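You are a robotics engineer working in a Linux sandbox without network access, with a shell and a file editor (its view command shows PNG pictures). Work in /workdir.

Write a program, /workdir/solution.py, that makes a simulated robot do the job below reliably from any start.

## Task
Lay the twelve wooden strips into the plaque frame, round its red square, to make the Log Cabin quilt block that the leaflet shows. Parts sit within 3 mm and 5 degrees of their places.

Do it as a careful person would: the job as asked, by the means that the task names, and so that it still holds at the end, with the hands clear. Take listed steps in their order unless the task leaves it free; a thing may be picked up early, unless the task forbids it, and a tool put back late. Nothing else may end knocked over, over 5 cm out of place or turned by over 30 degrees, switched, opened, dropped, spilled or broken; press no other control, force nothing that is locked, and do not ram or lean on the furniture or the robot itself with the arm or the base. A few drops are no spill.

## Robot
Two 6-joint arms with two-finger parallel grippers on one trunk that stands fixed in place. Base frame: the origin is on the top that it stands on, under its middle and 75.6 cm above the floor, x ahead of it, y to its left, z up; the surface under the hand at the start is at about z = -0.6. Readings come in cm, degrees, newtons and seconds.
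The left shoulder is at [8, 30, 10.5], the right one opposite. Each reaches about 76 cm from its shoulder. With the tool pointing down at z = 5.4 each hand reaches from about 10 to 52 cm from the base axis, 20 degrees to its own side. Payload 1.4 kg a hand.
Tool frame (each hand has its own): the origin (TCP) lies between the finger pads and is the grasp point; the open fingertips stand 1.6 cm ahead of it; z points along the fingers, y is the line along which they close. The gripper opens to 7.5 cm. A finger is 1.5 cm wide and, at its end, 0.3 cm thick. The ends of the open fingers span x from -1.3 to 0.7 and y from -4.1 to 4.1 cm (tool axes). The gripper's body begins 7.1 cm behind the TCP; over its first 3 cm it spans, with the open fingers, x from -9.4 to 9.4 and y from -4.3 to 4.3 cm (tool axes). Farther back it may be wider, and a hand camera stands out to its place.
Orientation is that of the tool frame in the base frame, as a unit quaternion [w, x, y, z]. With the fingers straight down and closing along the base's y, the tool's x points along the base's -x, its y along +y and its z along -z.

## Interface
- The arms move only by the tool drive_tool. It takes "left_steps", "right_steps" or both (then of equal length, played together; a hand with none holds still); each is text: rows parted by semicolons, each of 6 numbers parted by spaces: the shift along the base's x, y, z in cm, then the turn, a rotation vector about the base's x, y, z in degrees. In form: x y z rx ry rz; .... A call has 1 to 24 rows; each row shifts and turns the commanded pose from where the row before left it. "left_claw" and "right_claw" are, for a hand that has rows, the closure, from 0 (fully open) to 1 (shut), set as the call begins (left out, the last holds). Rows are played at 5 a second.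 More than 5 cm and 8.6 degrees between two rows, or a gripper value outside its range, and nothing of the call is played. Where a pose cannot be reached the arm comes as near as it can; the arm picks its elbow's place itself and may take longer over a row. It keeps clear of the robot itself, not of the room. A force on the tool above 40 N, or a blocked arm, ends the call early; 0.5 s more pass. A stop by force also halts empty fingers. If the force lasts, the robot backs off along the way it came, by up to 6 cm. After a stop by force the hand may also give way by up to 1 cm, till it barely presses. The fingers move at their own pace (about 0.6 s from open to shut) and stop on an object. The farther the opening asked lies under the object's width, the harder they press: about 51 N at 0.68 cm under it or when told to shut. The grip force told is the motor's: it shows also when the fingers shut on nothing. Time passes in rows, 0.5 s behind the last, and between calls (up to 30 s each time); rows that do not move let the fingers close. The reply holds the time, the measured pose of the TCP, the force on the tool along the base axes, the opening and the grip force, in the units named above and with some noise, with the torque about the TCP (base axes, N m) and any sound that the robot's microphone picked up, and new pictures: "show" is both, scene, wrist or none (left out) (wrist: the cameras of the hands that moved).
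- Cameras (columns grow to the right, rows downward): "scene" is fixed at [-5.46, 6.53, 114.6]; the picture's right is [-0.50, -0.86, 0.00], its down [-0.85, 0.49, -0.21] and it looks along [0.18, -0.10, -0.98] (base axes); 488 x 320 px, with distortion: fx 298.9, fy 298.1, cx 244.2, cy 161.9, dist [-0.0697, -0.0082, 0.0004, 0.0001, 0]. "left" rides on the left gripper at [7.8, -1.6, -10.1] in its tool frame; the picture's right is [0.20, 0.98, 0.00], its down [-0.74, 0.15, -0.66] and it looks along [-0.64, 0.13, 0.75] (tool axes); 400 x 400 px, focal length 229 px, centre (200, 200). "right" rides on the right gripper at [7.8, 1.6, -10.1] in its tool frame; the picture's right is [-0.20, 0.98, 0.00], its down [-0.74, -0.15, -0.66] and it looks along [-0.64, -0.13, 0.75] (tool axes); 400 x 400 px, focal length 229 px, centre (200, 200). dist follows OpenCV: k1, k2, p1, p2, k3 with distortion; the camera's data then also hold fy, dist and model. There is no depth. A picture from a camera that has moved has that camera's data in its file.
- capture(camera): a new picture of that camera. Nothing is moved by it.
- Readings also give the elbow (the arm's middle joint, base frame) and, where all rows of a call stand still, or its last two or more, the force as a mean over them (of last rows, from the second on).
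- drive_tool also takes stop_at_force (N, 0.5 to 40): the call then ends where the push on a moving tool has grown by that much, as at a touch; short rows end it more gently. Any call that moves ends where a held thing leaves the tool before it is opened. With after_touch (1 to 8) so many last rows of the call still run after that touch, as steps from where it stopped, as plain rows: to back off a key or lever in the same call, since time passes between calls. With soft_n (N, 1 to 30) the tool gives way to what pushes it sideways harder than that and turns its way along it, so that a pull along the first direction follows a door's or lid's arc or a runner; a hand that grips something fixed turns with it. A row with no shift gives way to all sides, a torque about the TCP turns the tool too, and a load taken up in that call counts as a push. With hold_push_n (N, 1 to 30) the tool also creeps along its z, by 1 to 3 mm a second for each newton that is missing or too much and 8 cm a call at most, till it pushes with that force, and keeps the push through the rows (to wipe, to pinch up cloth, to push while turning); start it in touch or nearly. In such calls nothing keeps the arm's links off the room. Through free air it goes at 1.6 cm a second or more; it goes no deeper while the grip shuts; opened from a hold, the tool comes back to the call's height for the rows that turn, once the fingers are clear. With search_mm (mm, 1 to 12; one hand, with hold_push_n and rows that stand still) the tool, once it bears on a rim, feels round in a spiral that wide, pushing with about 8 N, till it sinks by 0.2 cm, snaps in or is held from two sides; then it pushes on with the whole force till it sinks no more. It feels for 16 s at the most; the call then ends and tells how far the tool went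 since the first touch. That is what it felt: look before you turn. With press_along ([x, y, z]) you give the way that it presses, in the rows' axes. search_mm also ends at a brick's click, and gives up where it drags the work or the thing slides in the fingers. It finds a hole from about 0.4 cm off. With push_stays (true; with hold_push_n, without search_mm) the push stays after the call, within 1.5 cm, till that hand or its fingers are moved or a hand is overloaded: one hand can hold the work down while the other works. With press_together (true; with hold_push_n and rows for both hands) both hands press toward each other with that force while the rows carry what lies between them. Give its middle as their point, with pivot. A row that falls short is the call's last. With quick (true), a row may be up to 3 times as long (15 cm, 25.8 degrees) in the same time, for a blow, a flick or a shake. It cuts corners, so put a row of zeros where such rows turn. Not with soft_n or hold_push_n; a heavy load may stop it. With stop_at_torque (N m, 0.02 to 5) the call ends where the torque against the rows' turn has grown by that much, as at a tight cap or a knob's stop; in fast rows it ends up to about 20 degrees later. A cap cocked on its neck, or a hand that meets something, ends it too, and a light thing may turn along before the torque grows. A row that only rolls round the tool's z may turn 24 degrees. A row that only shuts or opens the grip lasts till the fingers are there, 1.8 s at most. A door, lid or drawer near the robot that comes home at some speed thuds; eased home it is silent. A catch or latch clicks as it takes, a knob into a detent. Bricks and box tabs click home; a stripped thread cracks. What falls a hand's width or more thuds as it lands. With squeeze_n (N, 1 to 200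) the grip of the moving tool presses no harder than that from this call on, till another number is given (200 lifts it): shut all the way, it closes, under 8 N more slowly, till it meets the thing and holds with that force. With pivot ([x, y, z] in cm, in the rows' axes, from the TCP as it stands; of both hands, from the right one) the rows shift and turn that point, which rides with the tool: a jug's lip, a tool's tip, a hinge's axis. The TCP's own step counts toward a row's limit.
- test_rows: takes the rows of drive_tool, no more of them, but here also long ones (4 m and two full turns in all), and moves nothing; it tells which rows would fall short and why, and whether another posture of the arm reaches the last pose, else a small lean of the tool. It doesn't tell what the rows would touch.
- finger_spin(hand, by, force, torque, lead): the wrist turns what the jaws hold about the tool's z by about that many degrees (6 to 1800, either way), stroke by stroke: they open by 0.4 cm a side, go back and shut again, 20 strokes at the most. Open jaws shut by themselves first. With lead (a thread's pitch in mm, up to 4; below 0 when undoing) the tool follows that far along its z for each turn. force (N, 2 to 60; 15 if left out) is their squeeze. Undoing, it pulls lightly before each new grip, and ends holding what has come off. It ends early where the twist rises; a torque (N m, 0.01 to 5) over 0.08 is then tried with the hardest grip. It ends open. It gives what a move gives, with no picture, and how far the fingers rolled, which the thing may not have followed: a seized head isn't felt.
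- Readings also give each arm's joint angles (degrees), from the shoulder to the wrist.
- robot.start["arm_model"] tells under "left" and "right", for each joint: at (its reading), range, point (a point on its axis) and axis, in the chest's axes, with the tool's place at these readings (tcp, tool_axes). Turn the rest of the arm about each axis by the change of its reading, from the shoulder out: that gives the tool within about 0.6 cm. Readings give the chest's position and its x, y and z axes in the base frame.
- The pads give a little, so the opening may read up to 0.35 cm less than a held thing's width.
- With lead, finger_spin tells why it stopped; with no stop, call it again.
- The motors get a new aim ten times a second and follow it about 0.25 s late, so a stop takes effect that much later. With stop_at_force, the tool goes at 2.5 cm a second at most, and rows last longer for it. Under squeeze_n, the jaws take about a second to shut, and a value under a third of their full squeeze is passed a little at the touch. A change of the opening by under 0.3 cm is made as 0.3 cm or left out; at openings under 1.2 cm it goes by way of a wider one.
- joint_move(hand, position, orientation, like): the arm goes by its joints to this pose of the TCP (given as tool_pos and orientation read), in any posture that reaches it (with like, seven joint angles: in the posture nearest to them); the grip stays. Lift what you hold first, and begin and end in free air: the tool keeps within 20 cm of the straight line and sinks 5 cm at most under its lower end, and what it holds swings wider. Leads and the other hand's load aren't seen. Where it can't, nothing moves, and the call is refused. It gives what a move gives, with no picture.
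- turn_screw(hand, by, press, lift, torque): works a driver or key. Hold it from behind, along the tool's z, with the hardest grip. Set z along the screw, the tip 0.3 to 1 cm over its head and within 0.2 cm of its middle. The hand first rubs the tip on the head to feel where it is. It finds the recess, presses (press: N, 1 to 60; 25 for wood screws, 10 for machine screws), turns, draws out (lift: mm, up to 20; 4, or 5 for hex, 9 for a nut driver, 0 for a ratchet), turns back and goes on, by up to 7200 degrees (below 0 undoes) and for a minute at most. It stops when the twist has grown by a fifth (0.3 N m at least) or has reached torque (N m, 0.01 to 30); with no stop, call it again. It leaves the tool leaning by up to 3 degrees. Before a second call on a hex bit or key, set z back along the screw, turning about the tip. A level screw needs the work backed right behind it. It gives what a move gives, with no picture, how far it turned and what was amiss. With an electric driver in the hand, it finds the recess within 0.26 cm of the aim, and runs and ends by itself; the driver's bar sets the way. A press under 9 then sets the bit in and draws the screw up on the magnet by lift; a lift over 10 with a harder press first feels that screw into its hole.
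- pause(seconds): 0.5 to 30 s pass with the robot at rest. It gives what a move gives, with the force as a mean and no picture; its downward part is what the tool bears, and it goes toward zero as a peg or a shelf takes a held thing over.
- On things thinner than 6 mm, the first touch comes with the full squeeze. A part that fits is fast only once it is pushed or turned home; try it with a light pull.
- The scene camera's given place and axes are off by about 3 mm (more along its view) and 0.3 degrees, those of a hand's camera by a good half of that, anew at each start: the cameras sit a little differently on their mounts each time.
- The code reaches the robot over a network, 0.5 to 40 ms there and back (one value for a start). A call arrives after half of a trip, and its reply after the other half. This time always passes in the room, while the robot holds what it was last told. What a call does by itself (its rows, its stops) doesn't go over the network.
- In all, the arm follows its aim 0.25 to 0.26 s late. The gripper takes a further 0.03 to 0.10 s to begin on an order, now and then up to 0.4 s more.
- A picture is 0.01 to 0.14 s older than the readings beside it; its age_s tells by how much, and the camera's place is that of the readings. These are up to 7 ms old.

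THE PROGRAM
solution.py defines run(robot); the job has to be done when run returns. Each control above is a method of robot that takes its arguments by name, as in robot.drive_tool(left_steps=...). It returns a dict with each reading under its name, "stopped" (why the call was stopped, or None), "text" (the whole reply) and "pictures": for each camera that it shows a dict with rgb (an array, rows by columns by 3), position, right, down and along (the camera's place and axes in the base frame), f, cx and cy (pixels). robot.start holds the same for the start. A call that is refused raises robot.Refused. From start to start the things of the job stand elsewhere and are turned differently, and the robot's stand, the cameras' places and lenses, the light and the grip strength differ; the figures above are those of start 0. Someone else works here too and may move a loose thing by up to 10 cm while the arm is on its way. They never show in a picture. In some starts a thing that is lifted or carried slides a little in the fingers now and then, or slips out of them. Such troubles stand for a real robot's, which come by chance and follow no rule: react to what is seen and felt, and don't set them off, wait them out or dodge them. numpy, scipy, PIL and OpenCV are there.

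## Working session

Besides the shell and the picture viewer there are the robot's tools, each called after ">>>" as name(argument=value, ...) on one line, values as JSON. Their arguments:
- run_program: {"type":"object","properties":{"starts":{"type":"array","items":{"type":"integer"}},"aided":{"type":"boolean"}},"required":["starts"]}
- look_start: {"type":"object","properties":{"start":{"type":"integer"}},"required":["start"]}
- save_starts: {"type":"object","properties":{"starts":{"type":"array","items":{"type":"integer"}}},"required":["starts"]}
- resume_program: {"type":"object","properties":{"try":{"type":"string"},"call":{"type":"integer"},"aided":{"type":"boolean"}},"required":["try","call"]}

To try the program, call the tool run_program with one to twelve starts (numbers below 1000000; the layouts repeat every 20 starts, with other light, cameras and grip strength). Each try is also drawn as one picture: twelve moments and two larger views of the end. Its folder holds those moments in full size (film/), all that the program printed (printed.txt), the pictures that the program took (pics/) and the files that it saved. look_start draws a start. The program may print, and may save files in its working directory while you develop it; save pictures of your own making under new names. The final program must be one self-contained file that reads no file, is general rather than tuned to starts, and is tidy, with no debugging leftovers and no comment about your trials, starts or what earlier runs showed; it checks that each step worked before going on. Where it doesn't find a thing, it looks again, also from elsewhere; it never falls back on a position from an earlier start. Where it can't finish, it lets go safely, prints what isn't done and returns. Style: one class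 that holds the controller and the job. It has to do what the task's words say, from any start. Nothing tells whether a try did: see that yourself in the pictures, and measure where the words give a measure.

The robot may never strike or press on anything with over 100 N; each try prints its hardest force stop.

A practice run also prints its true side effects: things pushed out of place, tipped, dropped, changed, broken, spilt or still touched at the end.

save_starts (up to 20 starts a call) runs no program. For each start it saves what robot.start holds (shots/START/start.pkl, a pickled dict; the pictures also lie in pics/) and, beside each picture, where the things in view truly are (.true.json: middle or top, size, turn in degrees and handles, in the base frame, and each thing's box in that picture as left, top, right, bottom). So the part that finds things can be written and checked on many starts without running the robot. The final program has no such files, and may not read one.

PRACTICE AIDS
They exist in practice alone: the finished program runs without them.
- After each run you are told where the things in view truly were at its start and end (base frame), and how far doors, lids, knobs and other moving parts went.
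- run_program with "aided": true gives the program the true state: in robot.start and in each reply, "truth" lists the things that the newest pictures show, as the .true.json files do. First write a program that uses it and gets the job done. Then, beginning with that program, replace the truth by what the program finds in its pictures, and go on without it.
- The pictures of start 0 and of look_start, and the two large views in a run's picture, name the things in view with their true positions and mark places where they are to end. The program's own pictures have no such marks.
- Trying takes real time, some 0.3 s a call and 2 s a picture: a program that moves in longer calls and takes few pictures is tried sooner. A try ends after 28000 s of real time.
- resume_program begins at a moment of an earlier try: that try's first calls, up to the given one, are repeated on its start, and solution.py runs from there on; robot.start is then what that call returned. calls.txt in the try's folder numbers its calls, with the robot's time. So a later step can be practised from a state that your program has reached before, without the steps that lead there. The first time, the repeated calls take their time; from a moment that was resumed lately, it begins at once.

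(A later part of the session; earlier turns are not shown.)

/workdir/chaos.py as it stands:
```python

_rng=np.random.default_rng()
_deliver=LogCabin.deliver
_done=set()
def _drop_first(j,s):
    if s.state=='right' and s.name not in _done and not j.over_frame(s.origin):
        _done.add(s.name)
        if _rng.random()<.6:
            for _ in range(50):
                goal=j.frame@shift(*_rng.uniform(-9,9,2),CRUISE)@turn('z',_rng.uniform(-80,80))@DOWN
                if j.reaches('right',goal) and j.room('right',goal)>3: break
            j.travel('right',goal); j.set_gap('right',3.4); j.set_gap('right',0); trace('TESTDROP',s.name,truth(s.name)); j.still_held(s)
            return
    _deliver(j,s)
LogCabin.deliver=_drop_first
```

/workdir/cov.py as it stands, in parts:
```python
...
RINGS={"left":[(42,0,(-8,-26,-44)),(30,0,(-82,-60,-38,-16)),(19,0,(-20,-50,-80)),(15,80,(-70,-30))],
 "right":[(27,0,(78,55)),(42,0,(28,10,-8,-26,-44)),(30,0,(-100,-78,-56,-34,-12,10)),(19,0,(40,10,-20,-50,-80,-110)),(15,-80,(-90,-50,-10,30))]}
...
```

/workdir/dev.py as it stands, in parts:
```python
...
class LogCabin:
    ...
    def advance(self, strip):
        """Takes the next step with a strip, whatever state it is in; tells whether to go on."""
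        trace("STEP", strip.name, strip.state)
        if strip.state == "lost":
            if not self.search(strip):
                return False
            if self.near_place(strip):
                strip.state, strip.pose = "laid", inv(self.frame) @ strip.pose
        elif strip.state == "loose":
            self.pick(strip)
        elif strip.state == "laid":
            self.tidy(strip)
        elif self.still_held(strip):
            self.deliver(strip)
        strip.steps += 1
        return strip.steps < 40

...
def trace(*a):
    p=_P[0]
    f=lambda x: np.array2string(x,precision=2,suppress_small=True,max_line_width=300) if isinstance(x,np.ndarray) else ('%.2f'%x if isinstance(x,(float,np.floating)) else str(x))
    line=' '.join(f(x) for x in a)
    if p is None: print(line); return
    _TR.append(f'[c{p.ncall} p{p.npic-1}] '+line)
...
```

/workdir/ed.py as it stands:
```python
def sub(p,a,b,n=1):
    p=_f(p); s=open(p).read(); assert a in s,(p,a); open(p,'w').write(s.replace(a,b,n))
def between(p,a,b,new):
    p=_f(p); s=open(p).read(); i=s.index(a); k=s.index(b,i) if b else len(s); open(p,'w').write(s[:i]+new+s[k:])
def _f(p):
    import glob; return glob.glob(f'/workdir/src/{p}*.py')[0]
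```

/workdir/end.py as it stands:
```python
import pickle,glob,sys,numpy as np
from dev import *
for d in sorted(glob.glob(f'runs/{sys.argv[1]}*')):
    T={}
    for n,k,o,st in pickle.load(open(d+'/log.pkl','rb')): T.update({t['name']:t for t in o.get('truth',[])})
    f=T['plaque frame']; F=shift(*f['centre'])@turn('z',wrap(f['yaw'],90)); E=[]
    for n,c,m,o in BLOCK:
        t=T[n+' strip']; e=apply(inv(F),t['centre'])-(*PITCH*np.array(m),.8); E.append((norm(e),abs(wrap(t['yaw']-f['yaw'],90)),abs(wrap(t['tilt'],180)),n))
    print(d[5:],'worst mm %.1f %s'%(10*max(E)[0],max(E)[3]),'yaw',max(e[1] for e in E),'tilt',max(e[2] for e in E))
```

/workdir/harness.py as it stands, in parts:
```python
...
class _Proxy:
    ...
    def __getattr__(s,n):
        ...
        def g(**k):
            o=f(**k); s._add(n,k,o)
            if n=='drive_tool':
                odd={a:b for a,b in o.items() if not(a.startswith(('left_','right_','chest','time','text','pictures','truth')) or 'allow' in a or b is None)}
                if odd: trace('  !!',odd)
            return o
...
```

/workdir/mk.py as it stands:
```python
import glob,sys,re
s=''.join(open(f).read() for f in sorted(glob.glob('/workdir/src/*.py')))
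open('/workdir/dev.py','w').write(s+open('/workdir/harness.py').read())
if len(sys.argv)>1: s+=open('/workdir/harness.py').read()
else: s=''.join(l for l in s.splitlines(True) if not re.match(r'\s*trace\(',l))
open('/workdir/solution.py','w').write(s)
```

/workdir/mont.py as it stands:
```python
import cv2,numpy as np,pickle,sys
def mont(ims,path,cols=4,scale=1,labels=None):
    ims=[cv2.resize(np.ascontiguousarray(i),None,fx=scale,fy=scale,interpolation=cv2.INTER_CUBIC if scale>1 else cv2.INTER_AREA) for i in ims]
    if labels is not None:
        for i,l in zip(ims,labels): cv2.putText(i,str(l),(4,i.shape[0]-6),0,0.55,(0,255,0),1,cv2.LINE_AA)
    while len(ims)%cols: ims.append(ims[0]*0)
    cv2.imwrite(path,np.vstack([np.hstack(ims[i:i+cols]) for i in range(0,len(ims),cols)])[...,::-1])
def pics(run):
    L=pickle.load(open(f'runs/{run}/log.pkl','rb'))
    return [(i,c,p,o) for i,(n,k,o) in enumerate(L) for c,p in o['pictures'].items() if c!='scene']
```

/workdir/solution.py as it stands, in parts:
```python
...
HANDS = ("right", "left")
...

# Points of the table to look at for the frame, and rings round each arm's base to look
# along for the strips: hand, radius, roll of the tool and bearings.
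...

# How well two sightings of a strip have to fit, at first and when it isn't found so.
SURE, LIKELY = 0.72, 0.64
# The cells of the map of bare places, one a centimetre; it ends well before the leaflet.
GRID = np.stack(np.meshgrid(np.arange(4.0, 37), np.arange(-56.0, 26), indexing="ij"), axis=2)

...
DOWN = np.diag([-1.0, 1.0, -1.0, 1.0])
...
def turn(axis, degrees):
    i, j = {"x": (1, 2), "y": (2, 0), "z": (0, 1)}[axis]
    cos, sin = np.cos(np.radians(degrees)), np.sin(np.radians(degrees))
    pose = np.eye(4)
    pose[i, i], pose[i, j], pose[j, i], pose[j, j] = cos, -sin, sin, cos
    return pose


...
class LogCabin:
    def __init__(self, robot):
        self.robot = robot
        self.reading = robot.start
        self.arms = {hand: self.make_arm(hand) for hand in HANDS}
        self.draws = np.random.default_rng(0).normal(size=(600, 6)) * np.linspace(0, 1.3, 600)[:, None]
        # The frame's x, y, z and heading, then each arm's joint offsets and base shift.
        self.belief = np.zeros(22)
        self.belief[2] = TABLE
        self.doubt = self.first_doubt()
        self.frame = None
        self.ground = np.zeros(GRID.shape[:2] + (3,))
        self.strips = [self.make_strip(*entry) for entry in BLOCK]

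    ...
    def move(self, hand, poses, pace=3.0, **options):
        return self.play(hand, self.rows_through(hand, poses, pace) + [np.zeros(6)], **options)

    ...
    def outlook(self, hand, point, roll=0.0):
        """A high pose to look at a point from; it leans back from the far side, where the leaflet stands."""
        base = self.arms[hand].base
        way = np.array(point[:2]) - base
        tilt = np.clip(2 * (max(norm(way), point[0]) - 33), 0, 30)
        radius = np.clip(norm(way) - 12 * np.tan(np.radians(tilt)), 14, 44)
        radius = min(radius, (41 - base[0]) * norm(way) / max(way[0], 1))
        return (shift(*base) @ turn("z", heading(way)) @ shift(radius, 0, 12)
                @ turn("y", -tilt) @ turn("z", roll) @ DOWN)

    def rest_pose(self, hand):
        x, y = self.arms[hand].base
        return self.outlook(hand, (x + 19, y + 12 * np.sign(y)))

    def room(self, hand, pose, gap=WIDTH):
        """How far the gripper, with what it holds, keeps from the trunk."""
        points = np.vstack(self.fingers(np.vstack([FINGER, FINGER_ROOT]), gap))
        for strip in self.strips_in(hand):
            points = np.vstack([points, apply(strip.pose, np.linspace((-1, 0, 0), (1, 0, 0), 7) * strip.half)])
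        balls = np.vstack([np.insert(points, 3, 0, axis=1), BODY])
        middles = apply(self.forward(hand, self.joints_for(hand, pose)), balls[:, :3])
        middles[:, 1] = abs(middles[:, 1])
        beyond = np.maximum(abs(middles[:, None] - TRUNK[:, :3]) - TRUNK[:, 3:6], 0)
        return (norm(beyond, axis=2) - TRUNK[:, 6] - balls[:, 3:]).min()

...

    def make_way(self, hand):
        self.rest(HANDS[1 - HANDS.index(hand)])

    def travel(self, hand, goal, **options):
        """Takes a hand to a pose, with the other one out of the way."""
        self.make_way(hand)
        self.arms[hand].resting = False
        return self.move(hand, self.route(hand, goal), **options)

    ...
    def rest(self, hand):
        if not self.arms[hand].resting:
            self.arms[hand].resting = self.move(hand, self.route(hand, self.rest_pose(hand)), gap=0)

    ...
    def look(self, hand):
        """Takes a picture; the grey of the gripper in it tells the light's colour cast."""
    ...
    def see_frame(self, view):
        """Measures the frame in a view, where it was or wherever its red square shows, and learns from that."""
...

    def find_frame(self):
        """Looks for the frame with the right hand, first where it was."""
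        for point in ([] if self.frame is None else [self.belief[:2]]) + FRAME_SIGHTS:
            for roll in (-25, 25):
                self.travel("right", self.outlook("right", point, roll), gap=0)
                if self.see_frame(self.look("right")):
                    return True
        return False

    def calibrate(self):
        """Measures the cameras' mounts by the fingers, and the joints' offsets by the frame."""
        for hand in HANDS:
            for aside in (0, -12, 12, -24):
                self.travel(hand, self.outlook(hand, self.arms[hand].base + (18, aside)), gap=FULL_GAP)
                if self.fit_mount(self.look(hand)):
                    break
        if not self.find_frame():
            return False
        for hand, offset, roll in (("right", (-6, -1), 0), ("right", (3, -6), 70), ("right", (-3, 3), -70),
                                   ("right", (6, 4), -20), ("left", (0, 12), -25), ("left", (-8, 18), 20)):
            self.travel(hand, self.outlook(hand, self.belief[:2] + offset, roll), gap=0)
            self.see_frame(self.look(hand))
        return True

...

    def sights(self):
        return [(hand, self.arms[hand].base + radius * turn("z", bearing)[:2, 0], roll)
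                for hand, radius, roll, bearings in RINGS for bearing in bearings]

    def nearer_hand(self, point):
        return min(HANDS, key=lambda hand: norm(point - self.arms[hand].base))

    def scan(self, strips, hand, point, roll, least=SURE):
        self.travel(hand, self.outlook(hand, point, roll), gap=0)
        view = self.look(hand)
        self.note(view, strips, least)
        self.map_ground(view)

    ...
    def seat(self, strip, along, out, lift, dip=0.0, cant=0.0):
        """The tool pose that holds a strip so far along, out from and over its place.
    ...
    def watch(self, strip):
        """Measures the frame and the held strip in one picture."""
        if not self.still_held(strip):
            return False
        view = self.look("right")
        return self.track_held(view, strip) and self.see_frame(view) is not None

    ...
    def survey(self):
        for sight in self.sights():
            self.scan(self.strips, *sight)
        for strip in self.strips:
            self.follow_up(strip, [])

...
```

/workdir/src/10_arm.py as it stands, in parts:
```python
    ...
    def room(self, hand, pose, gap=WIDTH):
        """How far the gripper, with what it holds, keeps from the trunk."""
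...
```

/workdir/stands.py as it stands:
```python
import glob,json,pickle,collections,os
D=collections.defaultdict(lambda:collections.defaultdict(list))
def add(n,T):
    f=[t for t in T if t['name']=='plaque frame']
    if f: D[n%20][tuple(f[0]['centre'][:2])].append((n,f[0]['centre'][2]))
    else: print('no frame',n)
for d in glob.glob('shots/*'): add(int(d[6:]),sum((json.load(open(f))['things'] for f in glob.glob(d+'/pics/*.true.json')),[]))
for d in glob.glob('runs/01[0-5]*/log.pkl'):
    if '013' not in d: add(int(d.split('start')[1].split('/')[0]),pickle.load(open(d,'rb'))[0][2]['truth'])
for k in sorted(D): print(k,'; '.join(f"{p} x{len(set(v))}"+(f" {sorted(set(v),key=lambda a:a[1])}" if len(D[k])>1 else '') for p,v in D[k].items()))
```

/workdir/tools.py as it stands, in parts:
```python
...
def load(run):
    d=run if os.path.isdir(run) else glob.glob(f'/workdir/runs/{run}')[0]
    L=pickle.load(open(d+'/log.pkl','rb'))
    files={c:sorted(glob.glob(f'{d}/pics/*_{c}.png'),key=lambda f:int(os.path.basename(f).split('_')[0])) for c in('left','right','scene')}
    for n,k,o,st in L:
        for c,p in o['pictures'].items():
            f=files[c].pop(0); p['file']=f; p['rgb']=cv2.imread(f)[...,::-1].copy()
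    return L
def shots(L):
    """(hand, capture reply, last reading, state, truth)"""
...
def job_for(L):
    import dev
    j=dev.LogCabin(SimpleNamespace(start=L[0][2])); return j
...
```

```bash
cd /workdir; grep -n '"right"\|"left"\|right hand' src/*.py | cut -c1-170; cat cov.py; python3 - <<'E'
from tools import *
L=pickle.load(open('runs/015_start82/log.pkl','rb')); j=job_for(L); print(j.arms['right'].limits.T,j.arms['left'].limits.T,j.arms['right'].signs,j.arms['left'].signs)
E
```

```text
src/00_head.py:15:HANDS = ("right", "left")
src/00_head.py:62:RINGS = [("left", 42, 0, (-8, -26, -44)), ("left", 30, 0, (-82, -60, -38, -16)),
src/00_head.py:63:         ("left", 19, 0, (-20, -50, -80)), ("left", 15, 80, (-70, -30)),
src/00_head.py:64:         ("right", 27, 0, (78, 55)), ("right", 42, 0, (28, 10, -8, -26, -44)),
src/00_head.py:65:         ("right", 30, 0, (-100, -78, -56, -34, -12, 10)), ("right", 19, 0, (40, 10, -20, -50, -80, -110)),
src/00_head.py:66:         ("right", 15, -80, (-90, -50, -10, 30))]
src/20_see.py:6:        axes = np.array([picture["right"], picture["down"], picture["along"]]).T
src/30_frame.py:119:        """Looks for the frame with the right hand, first where it was."""
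src/30_frame.py:122:                self.travel("right", self.outlook("right", point, roll), gap=0)
src/30_frame.py:123:                if self.see_frame(self.look("right")):
src/30_frame.py:136:        for hand, offset, roll in (("right", (-6, -1), 0), ("right", (3, -6), 70), ("right", (-3, 3), -70),
src/30_frame.py:137:                                   ("right", (6, 4), -20), ("left", (0, 12), -25), ("left", (-8, 18), 20)):
src/50_carry.py:31:                relay = hand == "left" or abs(pitch) > 20
src/50_carry.py:121:            far = norm(middles - self.arms["right"].base, axis=1)
src/50_carry.py:132:        """Where to let go of a held strip so that it lies flat for the right hand, or else where it came from."""
src/50_carry.py:144:            handy = any(self.reaches("right", raised(retake, 5), 10) and self.room("right", retake) > 3
src/50_carry.py:152:        """Puts a held strip on a bare place, to be taken afresh by the right hand."""
src/60_lay.py:26:        view = self.look("right")
src/60_lay.py:36:                eased = self.eased("right", tool)
src/60_lay.py:37:                if tool[2, 2] < -0.88 and self.reaches("right", eased, 2) and distance(tool, eased) < 0.9:
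src/60_lay.py:38:                    strain = abs(self.joints_for("right", tool)[5]) + 200 * distance(tool, eased)
src/60_lay.py:39:                    choices.append((strain + 60 * max(0, 1.5 - self.room("right", tool)), strip.pose))
src/60_lay.py:44:            arrived = self.travel("right", goal)
src/60_lay.py:64:        if not self.settle("right", self.seat(strip, along, 0.8, lift), 0.12):
src/60_lay.py:67:            if not self.move("right", [self.seat(strip, along, tight - 0.1, lift)], pace=0.25) or not self.watch(strip):
src/60_lay.py:79:            self.settle("right", self.seat(strip, along, out, lift, dip=2.5), 0.15)
src/60_lay.py:80:            self.move("right", [self.seat(strip, 0.35, out, lift, dip=2.5)], pace=0.2)
src/60_lay.py:82:        self.move("right", [self.seat(strip, along, out, lift, cant=cant)], pace=0.2)
src/60_lay.py:84:            excess = self.tool("right")[2, 3] - self.seat(strip, along, out, lift, cant=cant)[2, 3]
src/60_lay.py:86:                self.move("right", [raised(self.tool("right"), -excess)], pace=0.2)
src/60_lay.py:89:        trace("release", strip.name, 1, 1, self.gap("right"), self.offset(strip), self.reading["right_wrist_force"], lift)
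src/60_lay.py:91:        self.let_go("right")
src/60_lay.py:117:            if self.reaches("right", pose) and self.room("right", pose) > 1.5 and self.allowed("right", pose):
src/60_lay.py:123:            self.travel("right", pose, gap=0)
src/60_lay.py:124:            view = self.look("right")
src/60_lay.py:159:        poses = [pose for pose in poses if self.reaches("right", pose, 3) and self.room("right", pose, 0) > 0.5]
src/60_lay.py:166:        if self.travel("right", raised(start, 2.5), gap=0) and self.settle("right", start, 0.15):
src/60_lay.py:168:                self.move("right", [goal], pace=0.25)
src/60_lay.py:169:        self.move("right", [start, raised(start, 2.5)], pace=1.0)
src/90_job.py:6:        if strip.state == "right" and not trouble:
from tools import *; import dev; from dev import *; from replay import restore
L=load('010_start1'); S=shots(L); j=job_for(L); V={'left':restore(j,S[12]),'right':restore(j,S[20])}
rng=np.random.default_rng(0)
RINGS={"left":[(42,0,(-8,-26,-44)),(30,0,(-82,-60,-38,-16)),(19,0,(-20,-50,-80)),(15,80,(-70,-30))],
 "right":[(27,0,(78,55)),(42,0,(28,10,-8,-26,-44)),(30,0,(-100,-78,-56,-34,-12,10)),(19,0,(40,10,-20,-50,-80,-110)),(15,-80,(-90,-50,-10,30))]}
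X,Y=np.meshgrid(np.arange(56,-8,-2.),np.arange(32,-68,-2.),indexing='ij'); N=12; C=np.zeros(X.shape+(N,),int)
for k in range(N):
    j.belief[4:]=0
    for h in HANDS:
        e=np.r_[0,0,0,rng.normal(size=3)*1]
        for r,roll,azs in RINGS[h]:
            for az in azs:
                v=V[h]; P=j.outlook(h,j.arms[h].base+r*turn('z',az)[:2,0],roll)
                if k==0 and (j.room(h,P,0)<2 or not j.reaches(h,P)): print(h,r,az,j.room(h,P,0),j.inverse(h,P))
                v.read=stepped(P,e); j.place_view(v)
                c=apply(turn('z',k*15),CORNERS[1::2]*(4.9,1.2,1)); ok=np.ones(X.size,bool)
                for d in c: ok&=j.in_sight(v,np.c_[X.ravel(),Y.ravel(),0*X.ravel()+.7]+d)
                ok&=np.hypot(X-v.camera[0,3],Y-v.camera[1,3]).ravel()<1.3*(v.camera[2,3]-.7)
                C[...,k]+=ok.reshape(X.shape)
print('   '+''.join('|' if y%10==0 else ' ' for y in Y[0]))
for i in range(len(X)): print('%2d '%X[i,0]+''.join('#' if min(np.hypot(x-6,abs(y)-30),np.hypot(x,y)+2)<9 else str(min(9,int(np.percentile(c,20)))).replace('0','.') for x,y,c in zip(X[i],Y[i],C[i])))
[[-148.  -88.    2.  -88.    2. -118.]
 [ 173.  118.  175.   88.  178.  118.]] [[-148.  -88.    2.  -88.    2. -118.]
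 [ 173.  118.  175.   88.  178.  118.]] [ 1. -1. -1.] [-1.  1.  1.]
```

```bash
cd /workdir && export OMP_NUM_THREADS=1 OPENBLAS_NUM_THREADS=1; python3 - <<'E'
s=open('cov.py').read()
i=s.index('RINGS={'); k=s.index('X,Y=')
s=s[:i]+'''R0=eval(sys.argv[1]); RINGS={"right":R0,"left":[(r,-ro,[-a for a in az]) for r,ro,az in R0]}; print(sum(len(r[2]) for r in R0))
'''+s[k:]
s=s.replace('np.arange(56,-8,-2.),np.arange(32,-68,-2.)','np.arange(56,-14,-2.),np.arange(10,-72,-2.)').replace("j.room(h,P,0)<2","j.room(h,P,0)<3.5")
open('cov2.py','w').write(s)
E
python3 cov.py > v/c1.txt & python3 cov2.py "[(42,0,(-44,-26,-8,10,27,44)),(30,0,(80,58,36,14,-8,-30,-52,-74,-96)),(19,0,(-110,-80,-50,-20,10,40,70,95)),(15,-80,(125,100,65,30,-10,-50,-90,-130))]" > v/c2.txt; wait; grep -v '^ \?-\?[0-9]* [.0-9#]*$' v/c2.txt; paste <(tail -32 v/c1.txt) <(tail -35 v/c2.txt)
```

```text
31
right 19 95 0.9627751735746566 [ 95.    -8.32 113.42  74.9   90.     0.  ]
right 15 -130 5.757492972571931 [-145.37  -24.23  124.68   79.55   90.     64.63]
left 19 -95 0.9627751735746655 [ 94.98  -8.3  113.41  74.89  90.    -0.02]
left 15 130 5.757492972571924 [-145.37  -24.22  124.68   79.55   90.     64.63]
   |    |    |    |    |    |    |    |    |
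56 ..................................................	56 .........................................
54 ..................................................	54 .........................................
52 ........................111..111...11122..........	52 .............111.11.....12221............
50 1...11111...............1122223211111222...1......	50 ...........1.1234223112112221...1........
48 211113332.1211...1...1122222233332223322..1111....	48 2111...1122112334333223233321..1111......
46 221113333212232111..1123222112333222343211111111..	46 2222111222232233433333323433111121211....
44 22111333312333322111122332211233422234331121122...	44 333212134433223333234322333322222232.....
42 2211112222234443212223332211122332223332123323211.	42 344333434432322322233322322322233332.....
40 11111111222344443212224221.224423112331232333321..	40 444333334433222234343212222223234331.....
38 2121233231133332221233331112344231222223332443221.	38 5533333444422222343432221232334333311....
36 212223333123332211223323211333433223224333333221..	36 44443334444222223445332223343433232111...
34 212224433123223122223333222333433332345343222221..	34 53344444345423334334332333444431121121111
32 11.22443223322333222233222223332123345444311121122	32 55644434655533333333212334543431122222222
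30 11.12223333345322333222222222322222334443211312222	30 56644444665433323232122233433322221222322
28 11..2223323454443332221222222222222333322233222222	28 55544543454443222222222233322223222333222
26 11112223224544445432211232232122332331122233233332	26 35435653443323223212233233112233333321111
24 11112233123444544333211222232222332221212343343221	24 344665554432333232222332221212343432221..
22 .1112232234444443343331112222211222222223344332211	22 34566655544333322221122222222334432221...
20 11111222234334544554432121221111111122223333332211	20 34657675643433232122212212222333343331111
18 11111111233344444555422221111111111113333233343321	18 44556665443333232232222211333322344322111
16 2111111123333344444432221..11.11111222222223333221	16 44446665444433122333332232222222333332111
14 ####11.1223333343333221.....1#####2212122222343321	14 443555543443321223#####331212222234343222
12 #####1111222223322221.......#######322122111233332	12 22344443222231123#######32212211122332111
10 ######11122211111111.......#########32122222223332	10 2124455421222112#########3212222223322111
 8 ######1111111111211........#########33223333234332	 8 2444565443221112#########3322333323444221
 6 ######...122212###211......#########32222332333322	 6 3444###444332112#########322223323333222.
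 4 ######..112222#####11111...#########22222322233322	 4 344#####44332221#########3222232223322221
 2 ######...1122#######211111.#########22122223342211	 2 23#######3232221#########3212222333222111
 0 #####....1122#######111111..#######22.122222332211	 0 33#######33221112#######33112222233211111
-2 ####.........#######.1111....#####211.111122333111	-2 22#######2211..221#####3221111122332....1
-4 ..............#####...........1111111.111112332211	-4 222#####222211111112212222121111233321...
-6 ...............###............1111...111...13332..	-6 2222###3222211..11111111.11221..133331...
	-8 1122222222111.......11....12221..13331...
	-10 1..12221.11...............12221...11111..
	-12 ....111...................12222....11111.
```

```bash
cd /workdir && python3 - <<'E'
from ed import *
import re
between('00','# Points of the table to look at','# How well two','''# Points of the table to look at for the frame, and rings round an arm's base to look along for
# the strips (radius, roll of the tool, bearings). They are the right arm's; the left one mirrors them.
FRAME_SIGHTS = [(30, -16), (22, -18), (36, -10), (36, -26), (26, -4), (22, -34)]
RINGS = [(42, 0, (-44, -26, -8, 10, 27, 44)), (30, 0, (80, 58, 36, 14, -8, -30, -52, -74, -96)),
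         (19, 0, (-110, -80, -50, -20, 10, 45, 80)), (15, -80, (125, 100, 65, 30, -10, -50, -90, -122))]

''')
sub('00','np.arange(-56.0, 26)','np.arange(-56.0, 57)')
sub('00','''HANDS = ("right", "left")
''','''HANDS = ("right", "left")
OTHER = {"right": "left", "left": "right"}
MIRROR = {"right": 1, "left": -1}
''')
sub('05','''        self.frame = None
''','''        self.frame = None
        self.main = "right"  # the hand that lays the strips; the other one brings what it can't reach
''')
sub('10','''    def make_way(self, hand):
        self.rest(HANDS[1 - HANDS.index(hand)])

''','')
sub('10','self.make_way(hand)','self.rest(OTHER[hand])',9)
between('30','    def find_frame','    def calibrate','''    def find_frame(self):
        """Looks for the frame, first where it was."""
        sights = [(hand, (x, y * MIRROR[hand])) for x, y in FRAME_SIGHTS for hand in HANDS]
        if self.frame is not None:
            sights.sort(key=lambda sight: norm(sight[1] - self.belief[:2]))
            sights.insert(0, (self.main, self.belief[:2]))
        for (hand, point), roll in product(sights, (-25, 25)):
            self.travel(hand, self.outlook(hand, point, roll), gap=0)
            if self.see_frame(self.look(hand)):
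                return True
        return False

    def choose_main(self):
        """Leaves the laying to the other hand if the frame is clearly on its side."""
        if self.belief[1] * MIRROR[self.main] > 2:
            self.main = OTHER[self.main]

''')
between('30','        for hand, offset, roll in (("right", (-6','            self.see_frame(self.look(hand))\n        return True','''        self.choose_main()
        main, helper = self.main, OTHER[self.main]
        for hand, x, y, roll in ((main, -6, -1, 0), (main, 3, -6, 70), (main, -3, 3, -70), (main, 6, 4, -20),
                                 (helper, 0, -12, 25), (helper, -8, -18, -20)):
            self.travel(hand, self.outlook(hand, self.belief[:2] + (x, y * MIRROR[hand]), roll), gap=0)
''')
sub('10','''@ turn("z", roll) @ DOWN)

    def rest_pose''','''@ turn("z", roll * MIRROR[hand]) @ DOWN)

    def rest_pose''')
between('10','        x, y = self.arms[hand].base\n','    def room','''        return self.outlook(hand, self.arms[hand].base + (19, -12 * MIRROR[hand]))

''')
between('40','    def sights(self)','    def nearer_hand','''    def sights(self):
        """Hand, point and roll of the looks that cover the table."""
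        return [(hand, self.arms[hand].base + radius * turn("z", bearing * MIRROR[hand])[:2, 0], roll)
                for hand in (OTHER[self.main], self.main) for radius, roll, bearings in RINGS for bearing in bearings]

''')
sub('50','hand == "left"','hand != self.main')
sub('50','for the right hand','for the main hand'); sub('50','by the right hand','by the main hand')
sub('50','"right"','self.main',99)
sub('60','self.reading["right_wrist_force"]','self.reading[self.main + "_wrist_force"]',99)
sub('60','"right"','self.main',99)
sub('90','"right"','self.main')
sub('90','''        trace("STEP", strip.name, strip.state)
''','''        trace("STEP", strip.name, strip.state)
        self.choose_main()
''')
sub('90','''        for sight in self.sights():
            self.scan(self.strips, *sight)
''','''        """Looks over the table on both sides of the frame, for the strips and for bare places."""
        for hand, point, roll in self.sights():
            if abs(point[1] - self.belief[1]) < 46:
                self.scan(self.strips, hand, point, roll)
''')
E
python3 mk.py; grep -n '.\{121,\}' solution.py; cat st.py
```

```text
1204:            if not self.move(self.main, [self.seat(strip, along, tight - 0.1, lift)], pace=0.25) or not self.watch(strip):
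import sys,glob,re,collections
for f in sorted(glob.glob(f'runs/{sys.argv[1]}*/trace.txt')):
    t=open(f).read(); ab=lambda n:''.join(w[0] if i==0 else w[:2] for i,w in enumerate(n.split()))
    c=lambda k:' '.join(f'{ab(n)}{v if v>1 else ""}' for n,v in collections.Counter(re.findall(r'\] '+k+r' (\w+ \w+)',t)).items())
    steps=collections.Counter(re.findall(r'STEP (\w+ \w+)',t)); sd=collections.Counter(re.findall(r'set down (\w+ \w+)',t))
    print(f.split('/')[1][9:],'| nudge',c('NUDGE'),'| lost',c('LOST'),'| found',c('found'),'| down',c('set down'),'| steps',' '.join(f'{ab(n)}{v}' for n,v in steps.items() if v>4+2*(sd[n]>0)),'| free',t.count(']   free'),'!!',t.count('!!'),'ref',t.count('refused'))
```

```bash
cd /workdir && python3 - <<'E'
from ed import *
sub('60','''            if not self.move(self.main, [self.seat(strip, along, tight - 0.1, lift)], pace=0.25) or not self.watch(strip):
''','''            slid = self.move(self.main, [self.seat(strip, along, tight - 0.1, lift)], pace=0.25)
            if not slid or not self.watch(strip):
''')
s=open('harness.py').read()
s=s.replace("or 'allow' in a","or 'allow' in a or a=='stops so far'"); open('harness.py','w').write(s)
s=open('chaos.py').read().replace("'right'","j.main"); open('chaos.py','w').write(s)
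E
python3 mk.py dbg; python3 -m py_compile solution.py
```

```text
(no output)
```

>>> run_program(starts=[100,280,7020,340,115], aided=true)

```text
start 100: the program ran to its end; ended at 695 s after 525 calls; force stops 0; side effects: none; picture: runs/021_start100/film.png
truly, at the start (base frame, cm): plaque frame middle [22.2, 17.2, 0.9], turned -94.0 degrees; long cream strip middle [15.9, -7.9, 0.9], turned -126.0 degrees; short teal strip middle [1.0, 45.1, 0.1], turned 32.0 degrees; long teal strip middle [-3.8, -13.8, 0.1], turned 83.0 degrees; short yellow strip middle [33.3, 1.4, 0.6], turned -171.0 degrees; long yellow strip middle [35.2, 38.0, 0.9], turned -6.0 degrees; short blue strip middle [15.4, -1.2, 0.9], turned -6.0 degrees; long blue strip middle [29.3, -8.6, 0.9], turned -6.0 degrees; short orange strip middle [20.7, 39.5, 0.9], turned -6.0 degrees; long orange strip middle [28.7, -16.4, 0.9], turned 0.0 degrees; short purple strip middle [32.2, 32.3, 0.9], turned -6.0 degrees; long purple strip middle [32.2, 44.4, 0.9], turned -6.0 degrees; log cabin leaflet middle [50.7, 14.5, 12.5], turned -94.0 degrees; first strip board middle [27.3, 38.8, -0.3], turned -96.0 degrees; second strip board middle [22.7, -7.9, -0.3], turned -96.0 degrees; doll quilt middle [39.4, 60.7, 1.3], its own corners [[37.1, 64.5, -0.7], [29.4, 52.0, 0.5], [44.5, 51.2, -0.7], [41.8, 69.4, -0.2]], 28% lying open
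truly, at the end (base frame, cm): plaque frame middle [22.2, 17.2, 0.9], turned -94.0 degrees; short cream strip middle [22.0, 14.8, 1.7], turned 175.0 degrees; long cream strip middle [19.7, 16.2, 1.7], turned -95.0 degrees; short teal strip middle [21.2, 19.7, 1.7], turned 175.0 degrees; long teal strip middle [24.6, 16.9, 1.7], turned 85.0 degrees; short yellow strip middle [21.7, 12.3, 1.7], turned 175.0 degrees; long yellow strip middle [17.2, 16.3, 1.7], turned -95.0 degrees; short blue strip middle [21.3, 22.1, 1.7], turned 175.0 degrees; long blue strip middle [27.0, 16.7, 1.7], turned -95.0 degrees; short orange strip middle [21.5, 9.8, 1.7], turned -5.0 degrees; long orange strip middle [14.7, 16.5, 1.7], turned 85.0 degrees; short purple strip middle [21.4, 24.5, 1.7], turned -4.0 degrees; long purple strip middle [29.4, 16.6, 1.7], turned -95.0 degrees; first strip board middle [27.3, 38.8, -0.3], turned -96.0 degrees; doll quilt middle [39.4, 60.7, 1.3], its own corners [[37.1, 64.5, -0.7], [29.4, 52.0, 0.5], [44.5, 51.2, -0.7], [41.8, 69.4, -0.2]], 28% lying open; second strip board middle [22.7, -7.9, -0.3], turned -96.0 degrees
All twelve strips are in their places.

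start 280: the program ran to its end; ended at 705 s after 555 calls; force stops 0; side effects: none; picture: runs/021_start280/film.png
truly, at the start (base frame, cm): plaque frame middle [22.2, 17.2, 0.8], turned -94.0 degrees; short cream strip middle [20.4, 44.4, 0.8], turned -21.0 degrees; long cream strip middle [15.9, -7.9, 0.8], turned -126.0 degrees; short teal strip middle [1.0, 45.1, 0.0], turned 32.0 degrees; long teal strip middle [-3.8, -13.8, 0.0], turned 83.0 degrees; short yellow strip middle [33.3, 1.4, 0.5], turned -171.0 degrees; long yellow strip middle [35.2, 38.0, 0.8], turned -6.0 degrees; short blue strip middle [15.4, -1.2, 0.8], turned -6.0 degrees; long blue strip middle [29.3, -8.6, 0.8], turned -6.0 degrees; short orange strip middle [20.7, 39.5, 0.8], turned -6.0 degrees; long orange strip middle [28.7, -16.4, 0.8], turned 0.0 degrees; short purple strip middle [32.2, 32.3, 0.8], turned -6.0 degrees; long purple strip middle [32.2, 44.4, 0.8], turned -6.0 degrees; log cabin leaflet middle [50.7, 14.5, 12.4], turned -94.0 degrees; first strip board middle [27.3, 38.8, -0.5], turned -96.0 degrees; second strip board middle [22.7, -7.9, -0.5], turned -96.0 degrees
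truly, at the end (base frame, cm): plaque frame middle [22.2, 17.2, 0.8], turned -94.0 degrees; short cream strip middle [22.0, 14.8, 1.6], turned -95.0 degrees; short teal strip middle [21.2, 19.7, 1.6], turned -5.0 degrees; long teal strip middle [24.6, 16.9, 1.6], turned 85.0 degrees; short yellow strip middle [21.7, 12.3, 1.6], turned 175.0 degrees; short blue strip middle [21.3, 22.1, 1.6], turned 175.0 degrees; long blue strip middle [27.0, 16.7, 1.6], turned -95.0 degrees; short orange strip middle [21.5, 9.8, 1.6], turned -5.0 degrees; long orange strip middle [14.7, 16.5, 1.6], turned 85.0 degrees; short purple strip middle [21.5, 24.5, 1.6], turned -5.0 degrees; long purple strip middle [29.4, 16.6, 1.6], turned -94.0 degrees; first strip board middle [27.3, 38.8, -0.5], turned -96.0 degrees; doll quilt middle [39.4, 60.7, 1.2], its own corners [[37.1, 64.5, -0.8], [29.4, 52.0, 0.4], [44.5, 51.2, -0.8], [41.8, 69.4, -0.3]], 28% lying open; second strip board middle [22.7, -7.9, -0.5], turned -96.0 degrees; log cabin leaflet middle [50.7, 14.5, 12.4], turned -94.0 degrees
All twelve strips are in their places.

start 7020: the program ran to its end; ended at 736 s after 549 calls; force stops 0; side effects: none; picture: runs/021_start7020/film.png
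truly, at the start (base frame, cm): plaque frame middle [22.2, 17.2, 0.9], turned -94.0 degrees; short cream strip middle [20.4, 44.4, 0.9], turned -21.0 degrees; long cream strip middle [15.9, -7.9, 0.9], turned -126.0 degrees; short teal strip middle [1.0, 45.1, 0.1], turned 32.0 degrees; long teal strip middle [-3.8, -13.8, 0.1], turned 83.0 degrees; short yellow strip middle [33.3, 1.4, 0.6], turned -171.0 degrees; long yellow strip middle [35.2, 38.0, 0.9], turned -6.0 degrees; short blue strip middle [15.4, -1.2, 0.9], turned -6.0 degrees; long blue strip middle [29.3, -8.6, 0.9], turned -6.0 degrees; short orange strip middle [20.7, 39.5, 0.9], turned -6.0 degrees; long orange strip middle [28.7, -16.4, 0.9], turned 0.0 degrees; short purple strip middle [32.2, 32.3, 0.9], turned -6.0 degrees; long purple strip middle [32.2, 44.4, 0.9], turned -6.0 degrees; log cabin leaflet middle [50.7, 14.5, 12.5], turned -94.0 degrees; first strip board middle [27.3, 38.8, -0.4], turned -96.0 degrees; second strip board middle [22.7, -7.9, -0.4], turned -96.0 degrees
truly, at the end (base frame, cm): plaque frame middle [22.2, 17.2, 0.9], turned -94.0 degrees; short cream strip middle [22.0, 14.8, 1.7], turned 175.0 degrees; long cream strip middle [19.7, 16.2, 1.7], turned -94.0 degrees; short teal strip middle [21.2, 19.7, 1.7], turned 175.0 degrees; long teal strip middle [24.6, 16.9, 1.7], turned 85.0 degrees; short yellow strip middle [21.7, 12.3, 1.7], turned 175.0 degrees; long yellow strip middle [17.2, 16.3, 1.7], turned -95.0 degrees; short blue strip middle [21.3, 22.1, 1.7], turned 175.0 degrees; long blue strip middle [27.0, 16.7, 1.7], turned -95.0 degrees; short orange strip middle [21.5, 9.8, 1.7], turned -5.0 degrees; long orange strip middle [14.7, 16.5,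 1.7], turned 85.0 degrees; short purple strip middle [21.5, 24.6, 1.7], turned -5.0 degrees; long purple strip middle [29.4, 16.6, 1.7], turned -95.0 degrees; first strip board middle [27.3, 38.8, -0.4], turned -96.0 degrees; doll quilt middle [39.4, 60.7, 1.3], its own corners [[37.1, 64.5, -0.7], [29.4, 52.0, 0.5], [44.5, 51.2, -0.7], [41.8, 69.4, -0.2]], 28% lying open; second strip board middle [22.7, -7.9, -0.4], turned -96.0 degrees
All twelve strips are in their places.

start 340: the program ran to its end; ended at 800 s after 622 calls; force stops 1, the hardest at 40 N; side effects: none; picture: runs/021_start340/film.png
truly, at the start (base frame, cm): plaque frame middle [29.1, -13.7, 0.7], turned -94.0 degrees; short cream strip middle [27.3, 13.5, 0.7], turned -21.0 degrees; short teal strip middle [8.0, 14.3, -0.1], turned 32.0 degrees; long teal strip middle [3.1, -44.7, -0.1], turned 83.0 degrees; short yellow strip middle [40.3, -29.4, 0.4], turned -171.0 degrees; long yellow strip middle [42.2, 7.2, 0.7], turned -6.0 degrees; short blue strip middle [22.4, -32.0, 0.7], turned -6.0 degrees; long blue strip middle [36.3, -39.4, 0.7], turned -6.0 degrees; short orange strip middle [27.6, 8.7, 0.7], turned -6.0 degrees; long orange strip middle [35.6, -47.2, 0.7], turned 0.0 degrees; short purple strip middle [39.2, 1.5, 0.7], turned -6.0 degrees; long purple strip middle [39.1, 13.5, 0.7], turned -6.0 degrees; doll quilt middle [46.4, 29.8, 1.2], its own corners [[44.1, 33.7, -0.8], [36.4, 21.1, 0.4], [51.5, 20.4, -0.8], [48.7, 38.5, -0.4]], 28% lying open; second strip board middle [29.6, -38.8, -0.5], turned -96.0 degrees; log cabin leaflet middle [57.6, -16.4, 12.3], turned -94.0 degrees; first strip board middle [34.3, 8.0, -0.5], turned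 -96.0 degrees
truly, at the end (base frame, cm): plaque frame middle [29.1, -13.7, 0.7], turned -94.0 degrees; short cream strip middle [28.9, -16.1, 1.5], turned 176.0 degrees; long cream strip middle [26.6, -14.7, 1.5], turned -94.0 degrees; short teal strip middle [28.1, -11.2, 1.5], turned -5.0 degrees; long teal strip middle [31.6, -13.9, 1.5], turned -94.0 degrees; short yellow strip middle [28.7, -18.6, 1.5], turned 175.0 degrees; long yellow strip middle [24.2, -14.6, 1.5], turned 85.0 degrees; short blue strip middle [28.3, -8.8, 1.5], turned -5.0 degrees; long blue strip middle [33.9, -14.2, 1.5], turned 86.0 degrees; short orange strip middle [28.5, -21.1, 1.5], turned 176.0 degrees; long orange strip middle [21.7, -14.4, 1.5], turned 85.0 degrees; short purple strip middle [28.4, -6.3, 1.5], turned -5.0 degrees; long purple strip middle [36.4, -14.2, 1.5], turned -95.0 degrees; second strip board middle [29.6, -38.8, -0.5], turned -96.0 degrees; doll quilt middle [46.4, 29.8, 1.2], its own corners [[44.1, 33.7, -0.8], [36.4, 21.1, 0.4], [51.5, 20.4, -0.8], [48.7, 38.5, -0.4]], 28% lying open; first strip board middle [34.3, 8.0, -0.5], turned -96.0 degrees
All twelve strips are in their places.

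start 115: the program ran to its end; ended at 731 s after 570 calls; force stops 0; side effects: none; picture: runs/021_start115/film.png
truly, at the start (base frame, cm): plaque frame middle [26.6, -21.2, 1.5], turned -91.0 degrees; short cream strip middle [15.0, -4.7, 1.1], turned 2.0 degrees; long cream strip middle [22.4, -46.1, 1.5], turned 137.0 degrees; short teal strip middle [8.9, 2.9, 0.7], turned 44.0 degrees; long teal strip middle [0.6, -48.2, 0.7], turned -3.0 degrees; short yellow strip middle [34.4, -36.5, 1.2], turned -173.0 degrees; long yellow strip middle [38.6, -0.1, 1.5], turned -3.0 degrees; short blue strip middle [20.8, -40.3, 1.5], turned -3.0 degrees; long blue strip middle [35.1, -47.0, 1.5], turned -3.0 degrees; short orange strip middle [23.9, 0.6, 1.5], turned -3.0 degrees; long orange strip middle [34.2, -58.2, 1.3], turned 128.0 degrees; short purple strip middle [33.1, -5.5, 1.5], turned 164.0 degrees; long purple strip middle [35.2, 6.0, 1.5], turned -3.0 degrees; doll quilt middle [41.6, 22.7, 1.9], its own corners [[39.1, 26.4, -0.1], [32.0, 13.5, 1.1], [47.2, 13.5, -0.1], [43.5, 31.5, 0.4]], 28% lying open; second strip board middle [28.4, -46.7, 0.3], turned -93.0 degrees; first strip board middle [30.6, 0.2, 0.3], turned -93.0 degrees
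truly, at the end (base frame, cm): plaque frame middle [26.6, -21.2, 1.5], turned -91.0 degrees; short cream strip middle [26.7, -23.6, 2.3], turned -91.0 degrees; long cream strip middle [24.2, -22.4, 2.3], turned -91.0 degrees; short teal strip middle [25.5, -18.8, 2.3], turned -1.0 degrees; long teal strip middle [29.1, -21.3, 2.3], turned -91.0 degrees; short yellow strip middle [26.6, -26.1, 2.3], turned 179.0 degrees; long yellow strip middle [21.8, -22.4, 2.3], turned 89.0 degrees; short blue strip middle [25.5, -16.4, 2.3], turned -1.0 degrees; long blue strip middle [31.5, -21.4, 2.3], turned 89.0 degrees; short orange strip middle [26.5, -28.6, 2.3], turned 179.0 degrees; long orange strip middle [19.3, -22.4, 2.3], turned -91.0 degrees; short purple strip middle [25.5, -14.0, 2.3], turned 179.0 degrees; long purple strip middle [33.9, -21.3, 2.3], turned 89.0 degrees; second strip board middle [28.4, -46.7, 0.3], turned -93.0 degrees; doll quilt middle [41.6, 22.7, 1.9], its own corners [[39.1, 26.4, -0.1], [32.0, 13.5, 1.1], [47.2, 13.5, -0.1], [43.5, 31.5, 0.4]], 28% lying open; log cabin leaflet middle [55.0, -24.4, 13.1], turned -93.0 degrees
All twelve strips are in their places.
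```

```bash
cd /workdir; python3 st.py 021; python3 end.py 021; grep -B9 -A12 '!!' runs/021_start340/trace.txt | sed 's/  */ /g' | cut -c1-230 | head -40; grep '!!' runs/021_start{100,280,7020,115}/trace.txt | cut -c1-200
```

```text
100 | nudge scr sor spu | lost  | found  | down  | steps  | free 1 !! 0 ref 0
115 | nudge scr2 sye sbl lor spu | lost  | found  | down scr lpu | steps  | free 2 !! 0 ref 0
280 | nudge lcr lte sbl4 sor spu | lost  | found  | down  | steps  | free 0 !! 0 ref 1
340 | nudge ste sbl spu | lost ste | found ste | down ste lpu | steps ste7 | free 0 !! 1 ref 6
7020 | nudge scr lcr ste lte sye lye sor | lost  | found  | down  | steps  | free 0 !! 0 ref 1
021_start100 worst mm 2.0 short orange yaw 1.0 tilt 0.0
021_start115 worst mm 1.7 short purple yaw 0.0 tilt 0.0
021_start280 worst mm 2.0 short orange yaw 1.0 tilt 0.0
021_start340 worst mm 1.8 long blue yaw 1.0 tilt 0.0
021_start7020 worst mm 2.0 short orange yaw 1.0 tilt 0.0
[c186 p68] grip short teal right [6.84 4.4 4.4 ] [80.7 37.64 76.75 56.47 82.08 49.77]
[c188 p69] track short teal 0.94 0.94 77 2 [-0.02 -0. -0.04 0.34 0.28 0.36] [ 7.86 14.74 1.35] 0.53 <[8.0, 14.3, -0.1] y32.0 t0>
[c189 p69] grip short teal right [5.22 4.4 4.4 ] [79.98 38.46 75.57 56.68 81.58 48.76]
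[c191 p69] settle [ 0.26 -0.09 -1.62 -0.02 0.4 0.11] -> [-0.18 0.01 0.04 0.18 0.01 -0.18]
[c192 p69] settle [-0.18 0.01 0.04 0.18 0.01 -0.18] -> [-0.17 0.01 0.06 0.18 0.01 -0.18]
[c193 p69] settle [-0.17 0.01 0.06 0.18 0.01 -0.18] -> [ 0.02 0.21 0.5 0.05 -0.3 0.16]
[c194 p69] settle [ 0.02 0.21 0.5 0.05 -0.3 0.16] -> [ 0.01 -0.12 -0.15 -0.35 -0.18 0.16]
[c195 p69] settle [ 0.01 -0.12 -0.15 -0.35 -0.18 0.16] -> [-0.01 -0.05 -0.08 -0.23 0.22 0.07]
[c196 p69] closed short teal 2.28 [ 0.01 0.06 0.1 0.2 -0.11 -0.06] [0.4, 0.2, 1.7]
[c197 p69] !! {'stopped': 'stopped in row 2 (right hand): the force on the tool passed its limit at 40 N (the readings are from after the stop); the commanded pose is now the measured one', 'stopped in row 2 (right hand)': 'the fo
[c197 p69] LOST short teal [ 7.81 14.99 1.9 ] <[7.4, 15.2, -0.1] y29.0 t0>
[c197 p69] STEP short teal lost
[c203 p71] found short teal [ 7.32 15.07 0.37] <[7.4, 15.2, -0.1] y29.0 t0>
[c203 p71] STEP short teal loose
[c204 p71] grip short teal left [2.5 4.4 4.4] [ 66.38 -25.22 148.04 58.8 88.87 94.34]
[c207 p72] track short teal 0.77 0.77 76 2 [-0.18 0.17 0.12 -0.99 -1.35 0.2 ] [ 7.14 15.25 0.49] 0.34 <[7.4, 15.2, -0.1] y29.0 t0>
[c208 p72] refused left [ 7.15 15.25 2.34] left hand would fall short: row 3, 4 (row 3: the arm would meet the robot's body; short by 2.2 cm and 0.0 degrees; no clear posture reaches the last pose from here; it does with the tool 
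[c209 p72] refused left [ 6.67 14.99 2.35] left hand would fall short: row 12, 13 (row 12: the arm would meet the robot's body; short by 2.8 cm and 16.0 degrees; no clear posture reaches the last pose from here; it does with the t
[c210 p72] refused left [ 7.15 15.25 2.34] left hand would fall short: row 22, 23 (row 22: the arm would meet the robot's body; short by 1.4 cm and 0.0 degrees; no clear posture reaches the last pose from here; it does with the to
[c211 p72] grip short teal left [10.02 4.4 4.4 ] [ 66.6 -13.04 141.29 63.87 88.72 94.62]
[c213 p73] track short teal 0.78 0.78 103 2 [ 0.01 0.08 -0.07 0.2 0.28 -0.18] [ 7.15 15.33 0.41] 0.66 <[7.4, 15.2, -0.1] y29.0 t0>
[c214 p73] grip short teal left [6.75 4.4 4.4 ] [ 66.32 -12.72 141.35 63.8 88.65 94.13]
```

```bash
cd /workdir && grep -B22 '!!' runs/021_start340/trace.txt | sed 's/  */ /g' | cut -c1-200 | head -13; python3 - <<'E'
from tools import *
L=load('021_start340'); S=shots(L)
for i in range(190,199):
    n,k,o,st=L[i]
    if n=='drive_tool': print(i,k.get('right_steps','')[:50],o['right_tool_pos'],o['right_wrist_force'],o['right_finger_gap'],o['right_joint angles'],o['time_s'],o['stopped'])
print(L[197][2]['text'][-500:])
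cv2.imwrite('v/a.png',np.hstack([S[i].rgb for i in (68,69,70,72)])[...,::-1])
E
```

```text
[c167 p64] laid long cream 0.94 0.94 58 2 [-0.15 0.19 0.02 -0.07 0.01 -0.07] free [] <[26.4, -14.9, 1.5] y-94.0 t0>
[c167 p64] STEP short teal loose
[c168 p64] grip short teal right [0.1 4.4 4.4] [84.58 44.14 67.91 63.44 93.9 52.76]
[c170 p65] track short teal 0.89 0.89 80 2 [ 0.03 0.04 1.69 -3.87 4.36 -0.05] [ 8.02 14.77 1.31] 0.24 <[8.0, 14.3, -0.1] y32.0 t0>
[c171 p65] refused right [ 8.02 14.76 3.16] right hand would fall short: row 3, 4 (row 3: the arm would meet the robot's body; short by 1.6 cm and 0.0 degrees; no clear posture reaches the last pose f
[c172 p65] refused right [ 7.55 14.48 3.17] right hand would fall short: row 4, 5 (row 4: the arm would meet the robot's body; short by 0.8 cm and 0.0 degrees; no clear posture reaches the last pose f
[c173 p65] grip short teal right [6. 4.4 4.4] [ 99.81 29.97 94.17 47.92 108.52 -113.06]
[c176 p66] track short teal 0.87 0.87 61 2 [-0.13 0.01 -0.17 -0.17 -0.08 -1.06] [ 7.89 14.78 1.15] 0.08 <[8.0, 14.3, -0.1] y32.0 t0>
[c177 p66] grip short teal right [2.57 4.4 4.4 ] [ 100.11 30.8 93.25 48.64 108.74 -111.64]
[c179 p67] track short teal 0.88 0.88 65 2 [-0.02 -0.01 -0.02 0.26 -0.08 0.69] [ 7.87 14.77 1.12] 0.36 <[8.0, 14.3, -0.1] y32.0 t0>
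[c180 p67] refused right [ 7.4 14.47 2.98] right hand would fall short: row 3, 4 (row 3: the arm would meet the robot's body; short by 0.4 cm and 0.0 degrees; no clear posture reaches the last pose fr
[c181 p67] grip short teal right [8. 4.4 4.4] [80.18 38.34 76.18 56.02 82.21 49.56]
[c185 p68] track short teal 0.93 0.93 74 2 [ 0.01 -0.03 0.27 -0.31 0.22 0.33] [ 7.88 14.74 1.39] 0.11 <[8.0, 14.3, -0.1] y32.0 t0>
190 0.205 0.102 -0.326 0.182 0.024 0.104; 0.205 0.102  [7.57, 14.96, 4.49] [-0.4, 1.2, 0.0] 4.39 [81.4, 38.6, 0.0, 72.0, 59.4, 83.3, 47.9] 272.1 None
191 0.088 -0.031 -0.544 -0.014 0.132 0.039; 0.088 -0.0 [8.02, 14.86, 2.82] [0.4, 3.0, 0.6] 4.39 [80.7, 39.4, 0.0, 74.4, 56.4, 82.8, 46.9] 273.4 None
192 -0.186 0.008 0.039 0.186 0.015 -0.184; 0.000 0.000 [8.01, 14.86, 2.8] [0.5, 0.2, 0.0] 4.39 [80.7, 39.5, 0.0, 74.4, 56.5, 82.7, 46.9] 274.3 None
193 -0.176 0.008 0.059 0.186 0.015 -0.184; 0.000 0.000 [7.82, 14.66, 2.36] [0.3, 1.5, 1.1] 4.39 [80.8, 39.0, 0.0, 76.3, 54.9, 82.6, 47.4] 275.3 None
194 0.014 0.208 0.499 0.053 -0.303 0.157; 0.000 0.000  [7.82, 14.99, 3.01] [-0.2, -0.9, -0.4] 4.39 [80.9, 39.0, 0.0, 74.7, 56.1, 82.6, 47.4] 276.2 None
195 0.014 -0.122 -0.151 -0.353 -0.188 0.154; 0.000 0.0 [7.84, 14.92, 2.94] [0.0, 1.0, 0.1] 4.39 [81.0, 39.0, 0.0, 74.8, 56.0, 83.0, 47.4] 277.1 None
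196 0.000 0.000 0.000 0.000 0.000 0.000; 0.000 0.000 0 [7.84, 14.93, 2.96] [0.4, 0.2, 1.7] 2.28 [80.9, 39.0, 0.0, 74.7, 56.1, 82.9, 47.4] 278.5 None
197 -0.000 -0.001 0.751 -0.000 0.000 -0.000; -0.000 -0 [7.86, 15.06, 3.48] [0.9, -1.0, -0.7] 0.0 [80.9, 38.5, 0.0, 74.5, 56.3, 82.7, 47.4] 279.3 stopped in row 2 (right hand): the force on the tool passed its limit at 40 N (the readings are from after the stop); the commanded pose is now the measured one
198 -0.000 -0.002 1.819 -0.000 0.000 -0.000; -0.000 -0 [35.48, -27.32, 10.06] [2.3, 0.6, 0.3] 0.0 [2.7, 11.5, 0.0, 97.1, 67.9, 89.0, 13.6] 284.6 None
_finger_gap: 0.0
right_grasp_force: 39.1
right_joint angles: [80.9, 38.5, 0.0, 74.5, 56.3, 82.7, 47.4]
right_elbow: [8.9, -11.82, 31.22]
right joints allow a turn about the tool's z of: [70.0, -170.0]
chest position: [-0.01, -0.02, 10.51]
chest axes: [[1.0, 0.0, 0.0], [0.0, 1.0, 0.0], [0.0, 0.0, 1.0]]
stops so far: 1, the hardest at 40 N
stopped in row 2 (right hand): the force on the tool passed its limit at 40 N (the readings are from after the stop); the commanded pose is now the measured one
```

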